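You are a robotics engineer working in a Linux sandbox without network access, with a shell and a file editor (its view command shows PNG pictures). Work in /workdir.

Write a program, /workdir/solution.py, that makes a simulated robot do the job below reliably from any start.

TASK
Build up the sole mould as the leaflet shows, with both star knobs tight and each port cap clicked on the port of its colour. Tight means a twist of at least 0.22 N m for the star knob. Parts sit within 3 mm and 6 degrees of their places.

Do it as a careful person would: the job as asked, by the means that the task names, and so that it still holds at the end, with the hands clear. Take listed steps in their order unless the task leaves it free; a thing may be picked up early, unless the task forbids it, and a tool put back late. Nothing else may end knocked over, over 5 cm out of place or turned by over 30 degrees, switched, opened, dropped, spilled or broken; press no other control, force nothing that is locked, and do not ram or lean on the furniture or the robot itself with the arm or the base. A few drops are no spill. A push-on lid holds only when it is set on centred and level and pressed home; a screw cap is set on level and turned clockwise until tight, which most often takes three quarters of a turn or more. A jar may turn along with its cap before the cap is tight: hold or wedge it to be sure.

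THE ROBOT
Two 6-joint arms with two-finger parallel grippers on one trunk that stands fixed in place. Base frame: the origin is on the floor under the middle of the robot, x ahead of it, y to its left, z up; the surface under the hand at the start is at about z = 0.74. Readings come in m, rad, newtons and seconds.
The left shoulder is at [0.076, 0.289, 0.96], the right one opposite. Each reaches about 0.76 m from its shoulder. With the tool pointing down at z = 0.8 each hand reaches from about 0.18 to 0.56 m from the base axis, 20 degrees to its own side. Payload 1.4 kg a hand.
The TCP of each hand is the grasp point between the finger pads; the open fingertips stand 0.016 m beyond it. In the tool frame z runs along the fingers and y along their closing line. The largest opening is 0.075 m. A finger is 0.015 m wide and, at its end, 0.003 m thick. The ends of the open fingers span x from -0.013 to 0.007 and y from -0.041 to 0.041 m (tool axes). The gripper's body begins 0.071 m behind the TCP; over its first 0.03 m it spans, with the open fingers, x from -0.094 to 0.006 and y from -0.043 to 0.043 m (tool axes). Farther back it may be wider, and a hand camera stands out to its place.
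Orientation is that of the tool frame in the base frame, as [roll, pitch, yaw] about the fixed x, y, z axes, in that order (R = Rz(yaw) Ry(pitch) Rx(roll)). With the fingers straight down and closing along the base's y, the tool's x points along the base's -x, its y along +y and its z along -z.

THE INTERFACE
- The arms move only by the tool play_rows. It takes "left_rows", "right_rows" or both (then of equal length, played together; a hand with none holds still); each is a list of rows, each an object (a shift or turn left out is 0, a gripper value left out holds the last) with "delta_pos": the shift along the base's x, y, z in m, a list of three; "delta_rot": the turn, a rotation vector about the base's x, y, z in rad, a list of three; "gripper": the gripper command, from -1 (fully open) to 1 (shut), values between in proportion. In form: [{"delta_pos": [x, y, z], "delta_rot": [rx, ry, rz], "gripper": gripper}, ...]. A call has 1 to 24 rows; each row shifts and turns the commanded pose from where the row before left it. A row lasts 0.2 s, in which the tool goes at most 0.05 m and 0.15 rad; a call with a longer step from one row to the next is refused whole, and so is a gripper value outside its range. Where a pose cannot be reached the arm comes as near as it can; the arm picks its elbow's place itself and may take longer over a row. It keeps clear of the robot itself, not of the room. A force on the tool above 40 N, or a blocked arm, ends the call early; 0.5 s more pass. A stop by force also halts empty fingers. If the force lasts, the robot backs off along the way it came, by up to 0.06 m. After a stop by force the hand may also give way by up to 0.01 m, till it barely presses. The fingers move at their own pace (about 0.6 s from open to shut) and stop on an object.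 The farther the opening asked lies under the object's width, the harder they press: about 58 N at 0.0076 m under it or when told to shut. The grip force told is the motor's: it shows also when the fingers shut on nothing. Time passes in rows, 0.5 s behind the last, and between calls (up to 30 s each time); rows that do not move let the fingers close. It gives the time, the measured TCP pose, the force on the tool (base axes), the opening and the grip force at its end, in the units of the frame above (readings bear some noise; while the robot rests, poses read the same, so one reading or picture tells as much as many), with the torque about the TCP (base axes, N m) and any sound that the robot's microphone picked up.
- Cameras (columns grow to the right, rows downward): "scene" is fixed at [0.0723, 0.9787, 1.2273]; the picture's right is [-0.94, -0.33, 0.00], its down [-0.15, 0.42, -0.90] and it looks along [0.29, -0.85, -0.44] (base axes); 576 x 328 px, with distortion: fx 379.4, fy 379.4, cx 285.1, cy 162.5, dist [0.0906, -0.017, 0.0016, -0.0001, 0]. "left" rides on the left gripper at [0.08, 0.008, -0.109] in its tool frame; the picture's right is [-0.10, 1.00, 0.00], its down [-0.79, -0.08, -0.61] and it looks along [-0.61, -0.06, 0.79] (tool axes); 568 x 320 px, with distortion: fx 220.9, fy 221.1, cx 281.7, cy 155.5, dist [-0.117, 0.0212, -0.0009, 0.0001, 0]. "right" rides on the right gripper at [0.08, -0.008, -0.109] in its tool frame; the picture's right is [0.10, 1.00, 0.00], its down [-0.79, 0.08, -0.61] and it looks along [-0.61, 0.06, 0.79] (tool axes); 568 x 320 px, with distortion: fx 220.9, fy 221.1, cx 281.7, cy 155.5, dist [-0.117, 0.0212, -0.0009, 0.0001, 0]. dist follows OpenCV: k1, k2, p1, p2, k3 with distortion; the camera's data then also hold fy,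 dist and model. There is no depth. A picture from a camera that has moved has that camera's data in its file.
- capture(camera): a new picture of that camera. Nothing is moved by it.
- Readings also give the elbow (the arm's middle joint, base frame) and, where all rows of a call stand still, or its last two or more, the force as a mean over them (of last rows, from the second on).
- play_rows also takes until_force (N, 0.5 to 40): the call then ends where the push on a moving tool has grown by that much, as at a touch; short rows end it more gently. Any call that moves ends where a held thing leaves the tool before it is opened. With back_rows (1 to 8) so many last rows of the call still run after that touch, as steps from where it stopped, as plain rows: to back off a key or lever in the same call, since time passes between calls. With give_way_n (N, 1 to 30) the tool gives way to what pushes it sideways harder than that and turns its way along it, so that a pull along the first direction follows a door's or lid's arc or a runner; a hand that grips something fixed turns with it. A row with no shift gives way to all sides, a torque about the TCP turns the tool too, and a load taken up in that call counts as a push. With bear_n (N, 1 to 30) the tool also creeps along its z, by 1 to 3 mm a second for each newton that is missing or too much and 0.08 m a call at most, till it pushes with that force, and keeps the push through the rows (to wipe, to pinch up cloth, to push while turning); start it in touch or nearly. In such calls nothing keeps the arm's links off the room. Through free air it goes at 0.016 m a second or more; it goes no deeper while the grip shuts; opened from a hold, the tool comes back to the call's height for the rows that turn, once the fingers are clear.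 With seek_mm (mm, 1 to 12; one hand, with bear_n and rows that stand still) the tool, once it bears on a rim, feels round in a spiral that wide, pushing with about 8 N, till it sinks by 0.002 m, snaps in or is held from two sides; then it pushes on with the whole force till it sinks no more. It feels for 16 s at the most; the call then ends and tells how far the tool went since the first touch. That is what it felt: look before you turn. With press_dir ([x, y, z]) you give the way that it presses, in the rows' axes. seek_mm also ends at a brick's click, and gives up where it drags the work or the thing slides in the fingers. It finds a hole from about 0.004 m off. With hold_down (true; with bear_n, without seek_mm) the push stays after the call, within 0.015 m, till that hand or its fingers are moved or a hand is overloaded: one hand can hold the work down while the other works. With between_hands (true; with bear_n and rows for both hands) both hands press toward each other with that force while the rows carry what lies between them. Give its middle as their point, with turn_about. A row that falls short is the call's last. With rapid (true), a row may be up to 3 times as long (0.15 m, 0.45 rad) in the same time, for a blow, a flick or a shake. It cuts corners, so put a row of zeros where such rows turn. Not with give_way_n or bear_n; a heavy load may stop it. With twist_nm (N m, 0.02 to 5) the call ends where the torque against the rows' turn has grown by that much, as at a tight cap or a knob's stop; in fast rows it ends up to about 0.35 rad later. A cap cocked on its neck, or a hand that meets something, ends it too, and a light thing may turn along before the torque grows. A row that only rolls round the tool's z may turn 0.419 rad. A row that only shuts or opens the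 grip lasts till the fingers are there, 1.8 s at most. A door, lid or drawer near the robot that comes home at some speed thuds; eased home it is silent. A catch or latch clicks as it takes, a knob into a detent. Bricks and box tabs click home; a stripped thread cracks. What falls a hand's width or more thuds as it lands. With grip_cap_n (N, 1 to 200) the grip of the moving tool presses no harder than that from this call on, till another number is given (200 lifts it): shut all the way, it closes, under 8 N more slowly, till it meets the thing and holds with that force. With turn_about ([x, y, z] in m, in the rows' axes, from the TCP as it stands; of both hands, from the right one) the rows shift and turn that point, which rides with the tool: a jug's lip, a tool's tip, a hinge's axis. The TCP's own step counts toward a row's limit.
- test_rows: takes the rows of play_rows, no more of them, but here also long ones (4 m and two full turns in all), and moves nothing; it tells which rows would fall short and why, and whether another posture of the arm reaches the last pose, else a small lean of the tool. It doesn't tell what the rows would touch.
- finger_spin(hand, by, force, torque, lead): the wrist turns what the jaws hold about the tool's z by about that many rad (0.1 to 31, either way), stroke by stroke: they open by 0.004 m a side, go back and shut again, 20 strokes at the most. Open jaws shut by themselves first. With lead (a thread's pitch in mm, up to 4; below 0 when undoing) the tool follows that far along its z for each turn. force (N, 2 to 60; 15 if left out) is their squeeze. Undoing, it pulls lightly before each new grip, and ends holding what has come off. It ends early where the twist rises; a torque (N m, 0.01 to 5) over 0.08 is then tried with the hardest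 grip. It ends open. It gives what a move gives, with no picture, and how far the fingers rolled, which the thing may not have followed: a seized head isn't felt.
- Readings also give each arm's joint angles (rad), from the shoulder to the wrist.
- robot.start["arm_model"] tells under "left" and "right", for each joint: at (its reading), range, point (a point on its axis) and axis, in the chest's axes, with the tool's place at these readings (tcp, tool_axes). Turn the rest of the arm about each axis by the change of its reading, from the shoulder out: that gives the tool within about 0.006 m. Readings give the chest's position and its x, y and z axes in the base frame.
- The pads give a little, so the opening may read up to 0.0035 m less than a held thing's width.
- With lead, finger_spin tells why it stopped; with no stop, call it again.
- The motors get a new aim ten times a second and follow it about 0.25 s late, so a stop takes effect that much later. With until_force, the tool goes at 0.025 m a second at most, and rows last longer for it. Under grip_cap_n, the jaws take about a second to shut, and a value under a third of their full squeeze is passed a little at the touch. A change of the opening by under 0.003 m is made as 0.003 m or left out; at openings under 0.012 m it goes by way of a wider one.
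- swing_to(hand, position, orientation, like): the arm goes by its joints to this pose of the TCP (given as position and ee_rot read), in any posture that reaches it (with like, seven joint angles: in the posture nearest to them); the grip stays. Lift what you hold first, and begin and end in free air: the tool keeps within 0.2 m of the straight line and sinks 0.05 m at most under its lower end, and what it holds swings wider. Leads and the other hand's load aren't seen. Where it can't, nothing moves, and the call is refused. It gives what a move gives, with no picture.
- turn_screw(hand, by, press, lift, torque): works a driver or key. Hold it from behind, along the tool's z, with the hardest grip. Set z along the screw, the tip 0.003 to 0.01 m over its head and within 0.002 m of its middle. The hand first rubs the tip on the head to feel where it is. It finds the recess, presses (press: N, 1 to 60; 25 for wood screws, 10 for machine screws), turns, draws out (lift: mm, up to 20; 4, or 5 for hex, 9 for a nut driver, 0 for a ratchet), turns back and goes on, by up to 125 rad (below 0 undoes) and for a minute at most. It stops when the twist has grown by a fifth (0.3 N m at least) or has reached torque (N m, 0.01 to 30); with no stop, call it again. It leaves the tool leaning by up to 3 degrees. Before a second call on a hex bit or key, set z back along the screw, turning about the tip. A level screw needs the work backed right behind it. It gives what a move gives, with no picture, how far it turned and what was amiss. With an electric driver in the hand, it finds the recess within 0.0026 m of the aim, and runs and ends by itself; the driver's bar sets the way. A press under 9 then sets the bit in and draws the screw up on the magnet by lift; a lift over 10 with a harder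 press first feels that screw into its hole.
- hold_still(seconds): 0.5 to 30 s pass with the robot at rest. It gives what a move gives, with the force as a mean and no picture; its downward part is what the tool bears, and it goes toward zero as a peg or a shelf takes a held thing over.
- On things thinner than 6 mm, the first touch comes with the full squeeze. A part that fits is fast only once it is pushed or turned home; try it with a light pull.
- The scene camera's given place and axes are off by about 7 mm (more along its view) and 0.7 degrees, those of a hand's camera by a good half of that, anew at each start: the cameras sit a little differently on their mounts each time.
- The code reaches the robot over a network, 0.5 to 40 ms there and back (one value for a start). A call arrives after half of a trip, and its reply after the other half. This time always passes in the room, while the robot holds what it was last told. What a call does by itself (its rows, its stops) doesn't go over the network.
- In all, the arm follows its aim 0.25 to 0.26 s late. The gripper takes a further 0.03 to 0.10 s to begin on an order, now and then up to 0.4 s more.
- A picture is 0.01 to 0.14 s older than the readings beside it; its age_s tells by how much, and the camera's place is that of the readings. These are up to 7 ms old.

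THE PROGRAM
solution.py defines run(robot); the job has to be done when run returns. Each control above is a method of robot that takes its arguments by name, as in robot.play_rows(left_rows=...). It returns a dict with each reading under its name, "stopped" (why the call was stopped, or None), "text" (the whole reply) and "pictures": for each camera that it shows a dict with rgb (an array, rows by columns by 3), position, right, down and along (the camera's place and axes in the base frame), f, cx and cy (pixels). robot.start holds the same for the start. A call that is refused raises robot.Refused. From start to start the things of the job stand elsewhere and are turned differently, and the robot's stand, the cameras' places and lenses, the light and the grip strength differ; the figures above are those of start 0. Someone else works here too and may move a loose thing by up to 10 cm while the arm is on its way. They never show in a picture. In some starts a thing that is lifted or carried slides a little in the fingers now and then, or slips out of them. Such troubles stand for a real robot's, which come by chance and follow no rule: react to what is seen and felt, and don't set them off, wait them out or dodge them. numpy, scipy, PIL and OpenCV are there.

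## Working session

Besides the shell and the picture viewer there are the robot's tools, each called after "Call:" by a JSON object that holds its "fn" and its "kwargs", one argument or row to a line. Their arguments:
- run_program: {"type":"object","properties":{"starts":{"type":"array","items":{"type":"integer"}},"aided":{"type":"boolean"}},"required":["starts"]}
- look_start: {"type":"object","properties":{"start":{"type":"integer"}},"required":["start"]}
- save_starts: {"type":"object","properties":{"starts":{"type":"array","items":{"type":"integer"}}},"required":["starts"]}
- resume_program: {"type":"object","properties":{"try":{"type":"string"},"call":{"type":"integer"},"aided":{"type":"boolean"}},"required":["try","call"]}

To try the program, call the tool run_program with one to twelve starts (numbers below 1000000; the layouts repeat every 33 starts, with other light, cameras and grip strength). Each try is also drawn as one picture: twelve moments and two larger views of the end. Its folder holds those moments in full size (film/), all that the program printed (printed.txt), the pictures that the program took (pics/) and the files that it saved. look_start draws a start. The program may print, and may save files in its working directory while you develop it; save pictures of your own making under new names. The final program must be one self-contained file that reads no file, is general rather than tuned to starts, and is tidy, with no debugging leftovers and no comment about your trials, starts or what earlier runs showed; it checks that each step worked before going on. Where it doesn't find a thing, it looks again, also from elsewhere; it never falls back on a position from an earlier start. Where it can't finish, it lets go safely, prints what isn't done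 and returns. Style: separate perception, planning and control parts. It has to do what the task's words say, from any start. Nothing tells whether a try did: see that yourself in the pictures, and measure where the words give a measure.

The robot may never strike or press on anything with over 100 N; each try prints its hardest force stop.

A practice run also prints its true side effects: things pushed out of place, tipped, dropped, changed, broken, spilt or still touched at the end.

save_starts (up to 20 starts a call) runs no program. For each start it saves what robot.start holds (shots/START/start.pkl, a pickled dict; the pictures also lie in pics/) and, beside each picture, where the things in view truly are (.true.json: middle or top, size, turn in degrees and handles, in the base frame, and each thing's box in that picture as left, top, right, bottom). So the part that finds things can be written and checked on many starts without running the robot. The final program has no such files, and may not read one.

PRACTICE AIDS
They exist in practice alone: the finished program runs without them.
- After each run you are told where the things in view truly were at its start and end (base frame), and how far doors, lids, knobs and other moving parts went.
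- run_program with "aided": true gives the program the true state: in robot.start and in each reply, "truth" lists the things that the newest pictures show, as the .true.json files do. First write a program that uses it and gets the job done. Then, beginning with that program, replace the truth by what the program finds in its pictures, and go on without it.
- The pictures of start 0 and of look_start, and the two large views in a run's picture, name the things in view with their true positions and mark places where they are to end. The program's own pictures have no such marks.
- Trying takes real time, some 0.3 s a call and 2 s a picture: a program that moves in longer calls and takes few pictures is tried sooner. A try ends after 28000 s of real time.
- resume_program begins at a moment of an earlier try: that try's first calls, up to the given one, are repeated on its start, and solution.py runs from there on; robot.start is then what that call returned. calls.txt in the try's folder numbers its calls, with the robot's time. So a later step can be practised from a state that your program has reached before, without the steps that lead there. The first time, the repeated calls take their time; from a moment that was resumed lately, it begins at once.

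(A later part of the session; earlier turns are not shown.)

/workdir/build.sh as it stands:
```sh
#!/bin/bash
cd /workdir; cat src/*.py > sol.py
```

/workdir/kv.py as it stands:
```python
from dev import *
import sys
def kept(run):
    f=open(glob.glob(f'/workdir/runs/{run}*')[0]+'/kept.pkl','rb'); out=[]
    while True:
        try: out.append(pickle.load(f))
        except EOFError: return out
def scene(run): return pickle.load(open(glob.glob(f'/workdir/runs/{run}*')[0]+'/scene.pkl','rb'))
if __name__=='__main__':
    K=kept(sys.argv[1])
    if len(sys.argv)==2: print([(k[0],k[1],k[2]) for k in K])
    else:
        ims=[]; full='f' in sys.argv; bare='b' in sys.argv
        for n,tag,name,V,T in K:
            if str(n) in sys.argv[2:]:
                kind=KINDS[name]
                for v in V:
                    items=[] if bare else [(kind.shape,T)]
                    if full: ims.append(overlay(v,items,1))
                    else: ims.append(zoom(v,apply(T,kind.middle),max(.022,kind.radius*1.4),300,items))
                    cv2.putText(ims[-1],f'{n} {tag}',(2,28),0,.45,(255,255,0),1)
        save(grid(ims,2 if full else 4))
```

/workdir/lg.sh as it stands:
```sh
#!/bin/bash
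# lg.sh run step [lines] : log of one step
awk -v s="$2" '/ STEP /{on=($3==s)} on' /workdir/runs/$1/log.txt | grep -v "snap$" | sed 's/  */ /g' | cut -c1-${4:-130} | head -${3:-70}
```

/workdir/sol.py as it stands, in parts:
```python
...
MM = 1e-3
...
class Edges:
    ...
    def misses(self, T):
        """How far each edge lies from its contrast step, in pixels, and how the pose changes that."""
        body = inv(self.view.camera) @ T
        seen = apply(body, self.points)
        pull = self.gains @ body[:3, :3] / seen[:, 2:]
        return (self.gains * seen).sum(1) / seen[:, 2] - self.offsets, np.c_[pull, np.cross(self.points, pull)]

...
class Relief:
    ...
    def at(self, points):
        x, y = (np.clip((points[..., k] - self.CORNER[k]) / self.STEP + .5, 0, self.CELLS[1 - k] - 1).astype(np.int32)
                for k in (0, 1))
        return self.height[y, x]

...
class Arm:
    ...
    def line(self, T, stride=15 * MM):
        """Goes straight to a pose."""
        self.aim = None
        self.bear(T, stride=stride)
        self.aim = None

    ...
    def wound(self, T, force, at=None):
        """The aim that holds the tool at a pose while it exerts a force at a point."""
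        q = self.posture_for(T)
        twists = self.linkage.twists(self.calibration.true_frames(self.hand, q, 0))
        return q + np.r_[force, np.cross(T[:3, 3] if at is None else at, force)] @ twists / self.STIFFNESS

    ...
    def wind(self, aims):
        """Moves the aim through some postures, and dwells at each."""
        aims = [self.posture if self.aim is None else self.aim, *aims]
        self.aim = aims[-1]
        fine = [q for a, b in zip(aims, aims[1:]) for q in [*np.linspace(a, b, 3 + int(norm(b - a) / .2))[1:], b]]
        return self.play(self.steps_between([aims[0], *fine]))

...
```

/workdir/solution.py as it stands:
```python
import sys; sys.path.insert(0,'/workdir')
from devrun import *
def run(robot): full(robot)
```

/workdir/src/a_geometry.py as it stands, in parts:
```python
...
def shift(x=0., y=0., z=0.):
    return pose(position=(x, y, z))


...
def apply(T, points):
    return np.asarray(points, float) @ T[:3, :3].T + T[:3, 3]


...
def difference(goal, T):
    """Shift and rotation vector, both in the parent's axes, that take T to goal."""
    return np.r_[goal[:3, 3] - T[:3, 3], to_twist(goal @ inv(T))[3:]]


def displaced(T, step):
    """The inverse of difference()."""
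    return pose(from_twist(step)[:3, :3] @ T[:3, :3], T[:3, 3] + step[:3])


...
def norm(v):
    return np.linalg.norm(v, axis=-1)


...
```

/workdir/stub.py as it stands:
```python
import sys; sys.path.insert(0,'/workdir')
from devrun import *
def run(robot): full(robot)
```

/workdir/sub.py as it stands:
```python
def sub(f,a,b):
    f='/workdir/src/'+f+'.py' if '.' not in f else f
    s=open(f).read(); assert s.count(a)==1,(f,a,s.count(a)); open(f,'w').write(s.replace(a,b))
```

View /workdir/v/a.png

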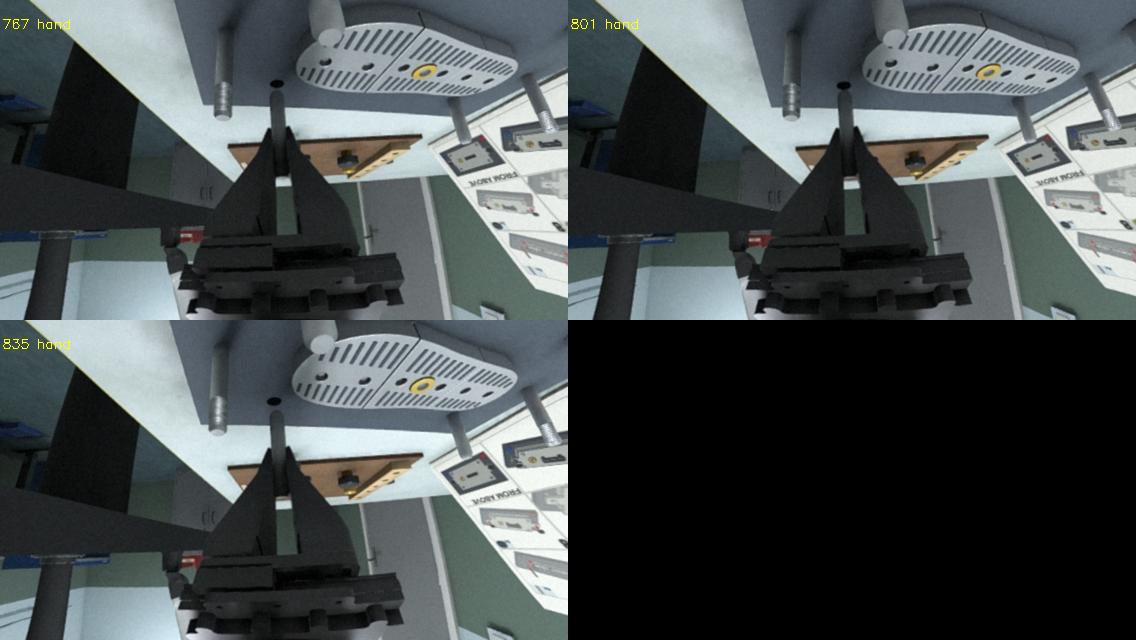

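```bash
cd /workdir && cat > nm.sh <<'E'
#!/bin/bash
# nm.sh prefix : near misses per run
for r in /workdir/runs/$1*; do echo -n "$(basename $r): "; awk '/ STEP /{s=$3} /fitted False/{f[s]++} /worked down/{w[s]++} /^\[[0-9]*\] (the|a|no|out|missing) /{m=$0; sub(/^\[[0-9]*\] /,"",m); gsub(/the /,"",m); printf "%s:%s; ", s, substr(m,1,28)} /stuck over/{printf "%s:stuck; ",s} /gone/{printf "%s:gone %s; ",s,$3} / tight True/{printf "%s:tight; ",s} /END/{e=$0} END{for(k in f) if(f[k]>1) printf "f%s=%d ",k,f[k]; for(k in w) if(w[k]>1) printf "w%s=%d ",k,w[k]; sub(/.*END/,"",e); print "|" e}' $r/log.txt | cut -c1-420; done
E
chmod +x nm.sh; ./nm.sh 031; ./lg.sh 031_start19 9 100 125 | grep -v "true-est" | head -60
```

```text
031_start15: :missing vent; | ['vent', 'pin', 'pin', 'pin', 'pin', 'outer ring', 'inner ring', 'plate', 'sprue', 'collar', 'collar', 'knob', 'knob', 'red cap', 'blue cap'] real 658 cpu 64 MB 207
031_start17: 9:inner ring does not go in; 9:part has slipped out; 9:inner ring does not go in; f9=7 f10=2 f12=3 w9=29 | ['knob', 'knob', 'red cap', 'blue cap'] real 5066 cpu 124 MB 210
031_start19: 9:inner ring does not go in; f6=3 f9=4 w8=5 w9=13 | [] real 4184 cpu 120 MB 206
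031_start2: f11=3 | [] real 2825 cpu 100 MB 213
031_start20: 4:fingers missed pin; 13:fingers missed collar; 15:left arm was stopped: stoppe; 15:left arm was stopped: stoppe; 15:left arm was stopped: stoppe; f15=3 | [] real 3318 cpu 119 MB 197
031_start23: 3:vent is no longer there; 10:part has slipped out; 11:stuck; 11:sprue does not go in; f11=2 | [] real 3123 cpu 149 MB 212
031_start25: 4:pin is no longer there; 6:stuck; 6:pin does not go in; f2=2 f5=3 | [] real 3330 cpu 113 MB 210
031_start26: 1:waist is no longer there; 17:no place to put blue cap; f1=2 f2=4 | [] real 3179 cpu 161 MB 212
031_start29: 1:no clear way for left arm; 1:gone blue; 1:no clear way for left arm; 1:no clear way for left arm; 1:no clear way for left arm; 1:no clear way for left arm; 1:no clear way for left arm; 1:no clear way for left arm; 1:no clear way for left arm; 1:no clear way for left arm; 1:no clear way for left arm; 1:no clear way for left arm; 1:no clear way for left arm; | ['waist', 'toe', 'vent', 'pin', 'pin', 'pin', 'pin', 'out
031_start31: 2:toe does not go in; 4:fingers missed pin; 4:fingers missed pin; 7:pin does not go in; 13:fingers missed collar; f2=10 f4=3 f7=11 | [] real 3417 cpu 125 MB 210
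031_start6: 11:part has slipped out; f2=2 w9=2 | ['sprue', 'collar', 'collar', 'knob', 'knob', 'red cap', 'blue cap'] real 1245 cpu 74 MB 212
031_start9: :missing heel; 7:stuck; 7:pin does not go in; f1=2 f7=3 | [] real 2946 cpu 117 MB 212
[791] STEP 9 inner ring t 1025.5
[798] inspect inner ring ['0.99', '0.99'] paint 0.86 ends 0.0 lean 0 [-0.1 -0.3 0.1]
[798] inner ring left tight False cost 1.7 tilt 15 touch [ 0. 0. 13.]
[802] before 1.00 paint 0.97 [-0.6 0.3 0.1 0.2 0.1 0.1]
[807] at grasp [ 0.7 0.9 3. -0.1 -0.2 -0.2]
[808] width 0.0301 0.03
[811] in hand 1 0.92 p0.87 e0.0 [ 0.4 -0.2 0.6 0.4 -0.6 0.3] base None
[814] in hand 1 SLID 0.86 p0.77 e0.0 [-3.3 0.3 5.5 -0.5 -5.9 1.4] base [ 0.3 0.6 -0.4]
[817] in hand 1 0.72 p0.78 e0.0 [ 0.1 0. -0. -0.1 -0. -0. ] base [ 0.3 0.5 -0.3]
[821] over seat [-0.4 0.5 3.1 -0.1 -0.2 -0. ]
[822] lower 0 N [ 0.8 -0.9 43.7 -0.1 -0.1 -0. ] -2.7
[823] lower 0 N [ 1.4 0.3 42.7 -0.2 -0.1 0. ] -3.2
[824] lower 2 N [-0.3 1.7 36.7 0.4 0. 0.1] -2.7
[825] lower 2 N [ 0.2 1.3 34.7 0.3 -0.3 0.1] -3.5
[826] lower 2 N [ 0.2 1.3 34.7 0.3 -0.3 0.1] -3.5
[826] fitted False 34.7
[830] in hand 1 SLID 1.00 p0.80 e0.0 [ 0. 0. -0.8 -0.5 -3.4 -0.2] base [-0. 0.4 -0.1]
[834] over seat [-0.7 0.2 2.5 -0.1 -0.2 0.3]
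[835] lower 0 N [ 2. -0.3 45. -0.4 -0.7 -0. ] -2.0
[836] lower 2 N [-1.4 2.2 37.1 0.4 0.3 0.1] -1.9
[837] lower 2 N [-1.1 1.9 31. 0.4 -0. 0. ] -2.2
[838] stir [ 3.7 -2.5 28.8 -1.1 -0.8 -0.2] [-0.9 -1.8 -1.9]
[839] stir [ 3.4 -2.9 24.6 -1.1 -1. -0.2] [ 6.1 -2.1 -0.6]
[840] stir [ 3.5 -3. 20.7 -1.1 -0.9 -0.2] [ 4.1 -1.9 -0.8]
[841] stir [ 3.7 -2.6 18.4 -1. -1. -0.1] [ 6. -2.2 -1.4]
[842] stir [ 3.9 -3.1 17.4 -1.2 -1. -0. ] [ 8. -2.4 -1.6]
[843] stir [ 3.9 -2.7 14.5 -1.1 -0.7 0.1] [ 2.2 -1.8 -1.3]
[844] stir [ 2.9 -3.7 10.1 -1. -0.4 0.1] [-0.1 -1. -1. ]
[845] stir [ 3.3 -3.5 7.4 -1.1 -0.4 0.2] [ 1. -1.3 -1.5]
[846] stir [ 3.2 -3.8 6.2 -1.3 -0.5 0.2] [ 2.5 -1.6 -1.9]
[847] stir [ 3.2 -3.2 4.8 -1.1 -0.3 0.2] [-0.1 -1.4 -1.7]
[850] in hand 1 SLID 0.83 p0.83 e0.0 [-1.8 0.1 3. -0.2 -2.8 0.6] base [-0.2 0.1 -0.2]
[850] worked down 2.0 [ 0.5 -0.7 2.1 2. 0.3 -0.8]
[852] stir [ 3.5 -2.5 9.2 -0.6 -0.9 0.2] [ 9.3 -1.9 -2. ]
[853] stir [ 3.2 -3.1 6.3 -0.8 -0.8 0.3] [10.9 -1.9 -1.4]
[854] stir [ 3.7 -2.7 6.3 -1. -0.7 0.4] [ 8. -2. -2.2]
[855] stir [ 3.3 -3.4 5.3 -0.7 -0.5 0.3] [ 4.2 -1.1 -2.2]
[858] in hand 1 0.70 p0.83 e0.0 [-0.1 0.2 0.4 -0. -1.1 1. ] base [-0. 0.1 -0.1]
[858] worked down 5.6 [ 0.9 -1.8 5.7 0.6 -0.5 -0.9]
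[860] stir [ 3.2 -3.7 9.1 -0.7 -1.1 -0.2] [ 9.4 -1.5 -0.6]
[861] stir [ 3.7 -2.7 7.5 -0.8 -1.2 -0. ] [10.3 -2. -1.9]
[862] stir [ 3.5 -4.1 6.7 -0.9 -1. 0.1] [ 9.2 -1.5 -2.1]
[863] stir [ 3.9 -3.4 6.5 -0.9 -0.8 0.3] [ 6.5 -1.5 -2.3]
[866] in hand 1 0.78 p0.84 e0.0 [-0.3 0.3 0.4 -0.1 -1.5 0.8] base [-0.2 0.1 -0.1]
[866] worked down 6.6 [ 1.2 -2.5 6.7 0.8 -0.6 -0.7]
[868] stir [ 3.5 -3.8 9.4 -0.7 -0.9 0.2] [ 9.1 -1.2 -1.4]
[869] stir [ 3.6 -4. 8.8 -0.7 -0.8 -0. ] [ 4.2 -1.1 -2.4]
[870] stir [ 3.5 -3.5 8.3 -0.7 -0.9 0.2] [10.1 -1.4 -2.5]
[873] in hand 1 0.84 p0.84 e0.0 [-0.2 0.2 0.1 -0. -0.8 0.4] base [-0.4 -0.1 -0.1]
[873] worked down 8.5 [ 1.3 -2.5 8.7 0.4 -0.8 -0.2]
[874] fitted False 31.0
[878] in hand 1 0.83 p0.85 e0.0 [-0.2 0. 0. -0. -0.7 -0.2] base [0.3 0.6 0.3]
[879] over seat [ 0.9 -0.5 10.1 0.1 -0.2 -0.2]
[880] lower 0 N [-0.3 0.4 45.2 0.1 -0.1 -0.1] -0.2
[881] lower 0 N [ 0.5 0.7 40.1 0.1 -0.4 -0.1] -0.6
[882] lower 0 N [ 0.1 0.6 35.6 0.1 -0.5 -0.1] -0.3
[883] lower 0 N [ 0.8 0.4 31.9 0.1 -0.5 -0.1] -0.3
[884] stir [ 4. -1.9 22.7 -0.7 -1.3 -0.1] [ 7.4 -1.8 1.3]
[885] stir [ 3.5 -4. 16.9 -0.8 -1.2 -0.3] [ 7.2 -1.2 0. ]
[886] stir [ 3.7 -2.5 12.6 -0.9 -1.1 -0.1] [ 7.5 -1.9 -0.7]
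```

```bash
cd /workdir && ./lg.sh 031_start19 9 300 125 | tail -n +72 | grep -v "stir\|lower" | head -44; python kv.py 031_start19 850 873 f
```

```text
[891] in hand 1 0.92 p0.87 e0.0 [-0.1 0.1 0.2 -0.1 -1.1 0.1] base [ 0.2 0.1 -0. ]
[891] true-est (tool axes) [ 1.3 0.7 -2.7] tilt 2 est 0.8
[891] worked down 11.7 [ 2.2 -2.2 11.9 0.3 -0.6 -0.4]
[898] in hand 1 SLID 0.93 p0.88 e0.0 [ 0.7 -0. -1.3 -1.5 -3.2 -0.8] base [0. 0.2 0. ]
[898] true-est (tool axes) [ 0.6 0.9 -0.2] tilt 2 est 2.6
[898] worked down 16.1 [ 0.8 -1.1 15.8 1.8 1.7 -0.4]
[904] in hand 1 0.94 p0.92 e0.0 [-0.4 0.1 0.3 -0.3 -1.6 0.1] base [-0. 0.1 -0.2]
[904] true-est (tool axes) [ 0.5 0.3 -0.6] tilt 1 est 0.9
[904] worked down 21.9 [ 1.6 -1.7 22. 0.8 0. -0.1]
[910] in hand 1 0.96 p0.93 e0.0 [-0.1 0. 0.2 -0.2 -0.2 -0.1] base [-0.2 0.1 0. ]
[910] true-est (tool axes) [ 0. 0.8 -0.6] tilt 0 est 0.3
[910] worked down 25.2 [ 1.2 -2.1 25.3 -0.2 -0.2 -0. ]
[911] fitted False 31.9
[916] in hand 1 0.92 p0.92 e0.0 [ 0.1 -0. 0.1 0. -0.3 0. ] base [-0. -0. 0.2]
[916] true-est (tool axes) [-0.4 0.2 -0.9] tilt 0 est 0.6
[920] over seat [ 0.3 -0.1 4.4 -0.2 -0.3 -0.1]
[931] in hand 1 0.93 p0.92 e0.0 [-0.1 0. 0. -0. 0.1 -0. ] base [-0.1 -0. -0. ]
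[931] true-est (tool axes) [ 0. 0.2 -1. ] tilt 1 est 0.7
[931] worked down 27.0 [ 1.1 -2. 27. -0.8 -0. -0.1]
[938] in hand 1 0.94 p0.93 e0.0 [-0. -0. -0. -0. -0.1 -0. ] base [-0.1 0.1 0. ]
[938] true-est (tool axes) [ 0.2 0.6 -1.5] tilt 1 est 0.5
[938] worked down 26.5 [ 1.5 -2.1 26.5 -0.6 -0. -0.2]
[945] in hand 1 0.94 p0.93 e0.0 [-0. -0. 0. -0.1 -0. -0. ] base [-0.1 -0.1 -0. ]
[945] true-est (tool axes) [ 0.1 0.4 -1.2] tilt 1 est 0.7
[945] worked down 26.8 [ 1.2 -2. 26.8 -0.8 0.1 0.1]
[951] in hand 1 0.94 p0.93 e0.0 [ 0. 0. 0. -0.1 -0. 0. ] base [ 0.1 -0. 0.1]
[951] true-est (tool axes) [-0.5 0.5 -0.9] tilt 1 est 0.5
[951] worked down 27.4 [ 1.4 -1.2 27.4 -0.6 -0.1 -0.1]
[952] fitted False 31.7
[954] the inner ring does not go in
[959] in hand 1 0.80 p0.77 e0.0 [-0.2 0.2 -0.3 -0.2 0.5 -0.4] base [-0.2 -0.9 0.7]
[959] true-est (tool axes) [-0. -1. 0.4] tilt 19 est 18.9
[972] inspect inner ring ['0.78', '0.79'] paint 0.99 ends 0.0 lean 0 [-0.8 1.8 -0.2]
[975] inspect inner ring ['0.80', '0.80'] paint 0.98 ends 0.0 lean 0 [-0.9 1.7 -0.4]
[978] inspect inner ring ['0.81', '0.81'] paint 0.98 ends 0.0 lean 0 [-1. 1.8 -0.4]
[978] inner ring left tight False cost 1.7 tilt 15 touch [ 0. 0. 13.]
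[981] before 0.93 paint 0.98 [ 0.8 1.6 0. -0.2 -0.1 0.1]
[986] at grasp [-0.3 -0.8 1.3 0.1 -0.1 -0.2]
[987] width 0.0298 0.03
[991] in hand 1 0.89 p0.86 e0.0 [-0.3 0.1 0.7 -0.6 -0.9 -0.1] base [-0.9 -0.7 -0. ]
[991] true-est (tool axes) [ 0.1 -1.6 -0.7] tilt 0 est 1.1
[997] in hand 1 0.86 p0.80 e0.0 [-0. -0. 0.1 -0.1 0.2 -0.1] base [ 0.4 -0.1 0.1]
[997] true-est (tool axes) [-0.4 0.9 -1.3] tilt 3 est 3.4
[1000] in hand 1 0.97 p0.82 e0.0 [ 0. 0. -0.2 0.2 0.2 0.1] base [-0.2 -0.5 -0. ]
```

View /workdir/v/a.png

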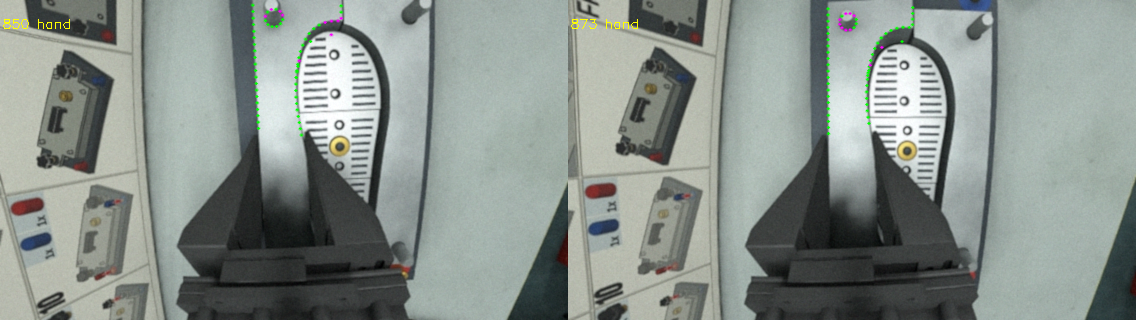

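```bash
cd /workdir && for x in "23 11" "25 6" "9 7"; do set -- $x; ./lg.sh 031_start$1 $2 100 125 | grep -v true-est | grep -B4 "stuck"; done; ./lg.sh 031_start17 9 600 110 | grep "worked down\|fitted\|slipped\|ring l\|ring r" | awk '{printf "%s | ", $0}' | sed 's/worked down/w/g; s/\[[0-9]*\]//g' | cut -c1-1900
```

```text
[986] lower 2 N [ 1.2 -0.2 6.3 -0.1 -0.6 0. ] -3.3
[987] lower 4 N [ 1.1 0. 6.1 -0. -0.5 0. ] -6.3
[987] fitted False 6.1
[991] in hand 1 0.88 p0.98 e0.0 [ 0. -0. -0. 0. -0.1 -0. ] base [-0.1 -0.3 0. ]
[992] stuck over seat [ 2.6 2.2 4.9 0. -0.4 0.1]
[611] lower 4 N [ 0.9 2.7 15.3 0.5 -0.4 0.2] -6.2
[612] lower 4 N [ 0.9 2.6 15.1 0.4 -0.4 0.2] -6.7
[612] fitted False 15.1
[616] in hand 1 0.21 p0.69 e0.0 [0.1 0. 0. 0. 0. 0. ] base [ 0.8 -0.8 0.4]
[620] stuck over seat [ 1.7 2.2 6.2 0.6 -0.3 -0.2]
[564] lower 2 N [ 1.8 -0. 14.8 -0.1 -0.6 -0.2] -8.6
[565] lower 4 N [ 1.6 0.7 14.6 -0.3 -0.6 0.1] -11.0
[565] fitted False 14.6
[569] in hand 1 0.86 p0.01 e0.0 [-0. -0. -0. -0. 0.1 0. ] base [ 0.1 -0.6 0.1]
[570] stuck over seat [ 2.9 1.6 5.4 -0.1 -0.7 -0.1]
 inner ring left tight False cost 7.6 tilt 22 touch [ 3. 0. 13.] |  w 8.2 [ 0.6 -0.7 8.3 0.4 -0.5 -0.4] |  w 8.8 [ 1. -1.1 8.9 0.2 -0.7 -0.1] |  w 9.0 [ 0.8 -0.6 9.3 0.3 -1. -0.1] |  w 9.5 [-1.1 -1.5 9.6 0.4 -0.2 -0. ] |  fitted False 31.9 |  w 10.3 [ 0.5 1.4 10.4 0.6 -0.5 -0.2] |  w 10.8 [ 0.8 1.6 10.9 0.3 -0.4 -0.1] |  w 11.7 [ 0.6 1.8 11.8 -0. -0.6 -0.2] |  w 11.6 [ 0.1 1.5 11.7 0.2 -0.4 -0.2] |  fitted False 30.8 |  w 12.0 [-0.6 -0.6 12.2 0. -0.7 -0.1] |  w 12.1 [-0. -0.5 12.2 0.5 -0.4 -0.1] |  w 12.5 [ 0. 0.8 12.5 0.6 -0.4 0. ] |  w 13.5 [-0.7 -1.2 13.6 0.7 -0.3 -0.1] |  fitted False 24.5 |  inner ring left tight False cost 9.9 tilt 23 touch [ 3. 0. 13.] |  the part has slipped out |  inner ring left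 tight False cost 9.8 tilt 20 touch [ 3. 0. 13.] |  w 10.2 [ 0.8 1.4 10.2 0.9 -0.2 -0.3] |  w 11.3 [-1. 0.9 11.2 1. 0.4 -0.1] |  w 12.9 [ 0.8 0.5 13.1 1.4 -0.5 -0.4] |  w 14.9 [-0.3 0.3 14.9 0.8 0. -0.3] |  fitted False 25.4 |  w 17.6 [ 0.1 0.8 17.7 0.5 -0.1 -0.2] |  w 19.4 [-0.3 0.9 19.4 -0. -0.1 -0.1] |  w 19.7 [ 0.2 0.9 19.6 1.1 0. -0. ] |  w 22.1 [-0.4 1.1 22.1 0.4 -0. -0.2] |  fitted False 24.1 |  w 23.8 [-1.2 -1. 23.8 0.2 0. -0.5] |  w 24.3 [-0.2 -1.2 24.4 0. -0.1 -0.3] |  w 24.5 [-1. -0.6 24.6 0.6 -0.3 -0.3] |  w 24.8 [ 1. 0.8 24.9 0.2 -0.3 -0.4] |  fitted False 23.4 |  inner ring left tight False cost 10.2 tilt 15 touch [ 3. 0. 13.] |  w 3.1 [-0.9 -0.9 3.2 0.3 -0.5 -0.2] |  w 2.5 [-0.9 -0.4 2.7 0.2 -0.7 -0.1] |  w 4.9 [-0.7 -0.9 5.1 0.5 -0.6 -0. ] |  w 7.4 [-0.3 -0.7 7.5 1. -0.6 -0.3] |  fitted False 28.3 |  w -0.9 [-0.6 0.2 -0.9 0.6 0. 0.1] |  fitted True 28.6 | 
```

```bash
cd /workdir && cat > e3.py <<'E'
from sub import sub
sub('g_control',"""        The pushes act at a point and lean towards a bias, which is the last of them.
""","""        The pushes act at a point and lean towards a bias, which is the last of them. Where it sticks, it bears down harder.
""")
sub('g_control',"""        while height > MM and stalls < 2:
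            drops = np.maximum(height - np.linspace(2, 10, len(ways)) * MM, -3 * MM)
            self.wind([self.wound(shift(z=z) @ T, bias + way, at + (0, 0, height)) for z, way in zip(drops, ways)])
            before, height = height, apply(self.tool, point)[2] - at[2]
            stalls = stalls + 1 if before - height < 1.5 * MM else 0
""","""        while height > MM and stalls < 4:
            drops, push = np.maximum(height - np.linspace(2, 10, len(ways)) * MM, -3 * MM), (0, 0, -2 * stalls)
            self.wind([self.wound(shift(z=z) @ T, bias + way + push, at + (0, 0, height)) for z, way in zip(drops, ways)])
            before, height = height, apply(self.tool, point)[2] - at[2]
            stalls += before - height < 2.5 * MM
""")
sub('g_control',"""        before = np.inf
        for _ in range(tries):
            miss = difference(T, self.tool)
            if norm(miss[:3] * (1, 1, .3)) < tolerance and norm(miss[3:]) < tolerance / .07 or norm(miss[:3]) > max(4 * MM, .8 * before):
                break
            self.line(displaced(self.tool, .75 * miss))
            before = norm(miss[:3])
        return norm(difference(T, self.tool)[:3] * (1, 1, .5))
""","""        misses = [np.inf, np.inf]
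        for _ in range(tries + 1):
            miss = difference(T, self.tool)
            misses.append(norm(miss[:3] * (1, 1, .3)))
            stuck = misses[-1] > max(4 * MM, .8 * misses[-3])
            if misses[-1] < tolerance and norm(miss[3:]) < tolerance / .07 or stuck or len(misses) > tries + 2:
                break
            self.line(displaced(self.tool, .75 * miss))
        return misses[-1]
""")
E
python e3.py && ./build.sh && python -c "import sol" && cp stub.py solution.py
```

```text
(no output)
```

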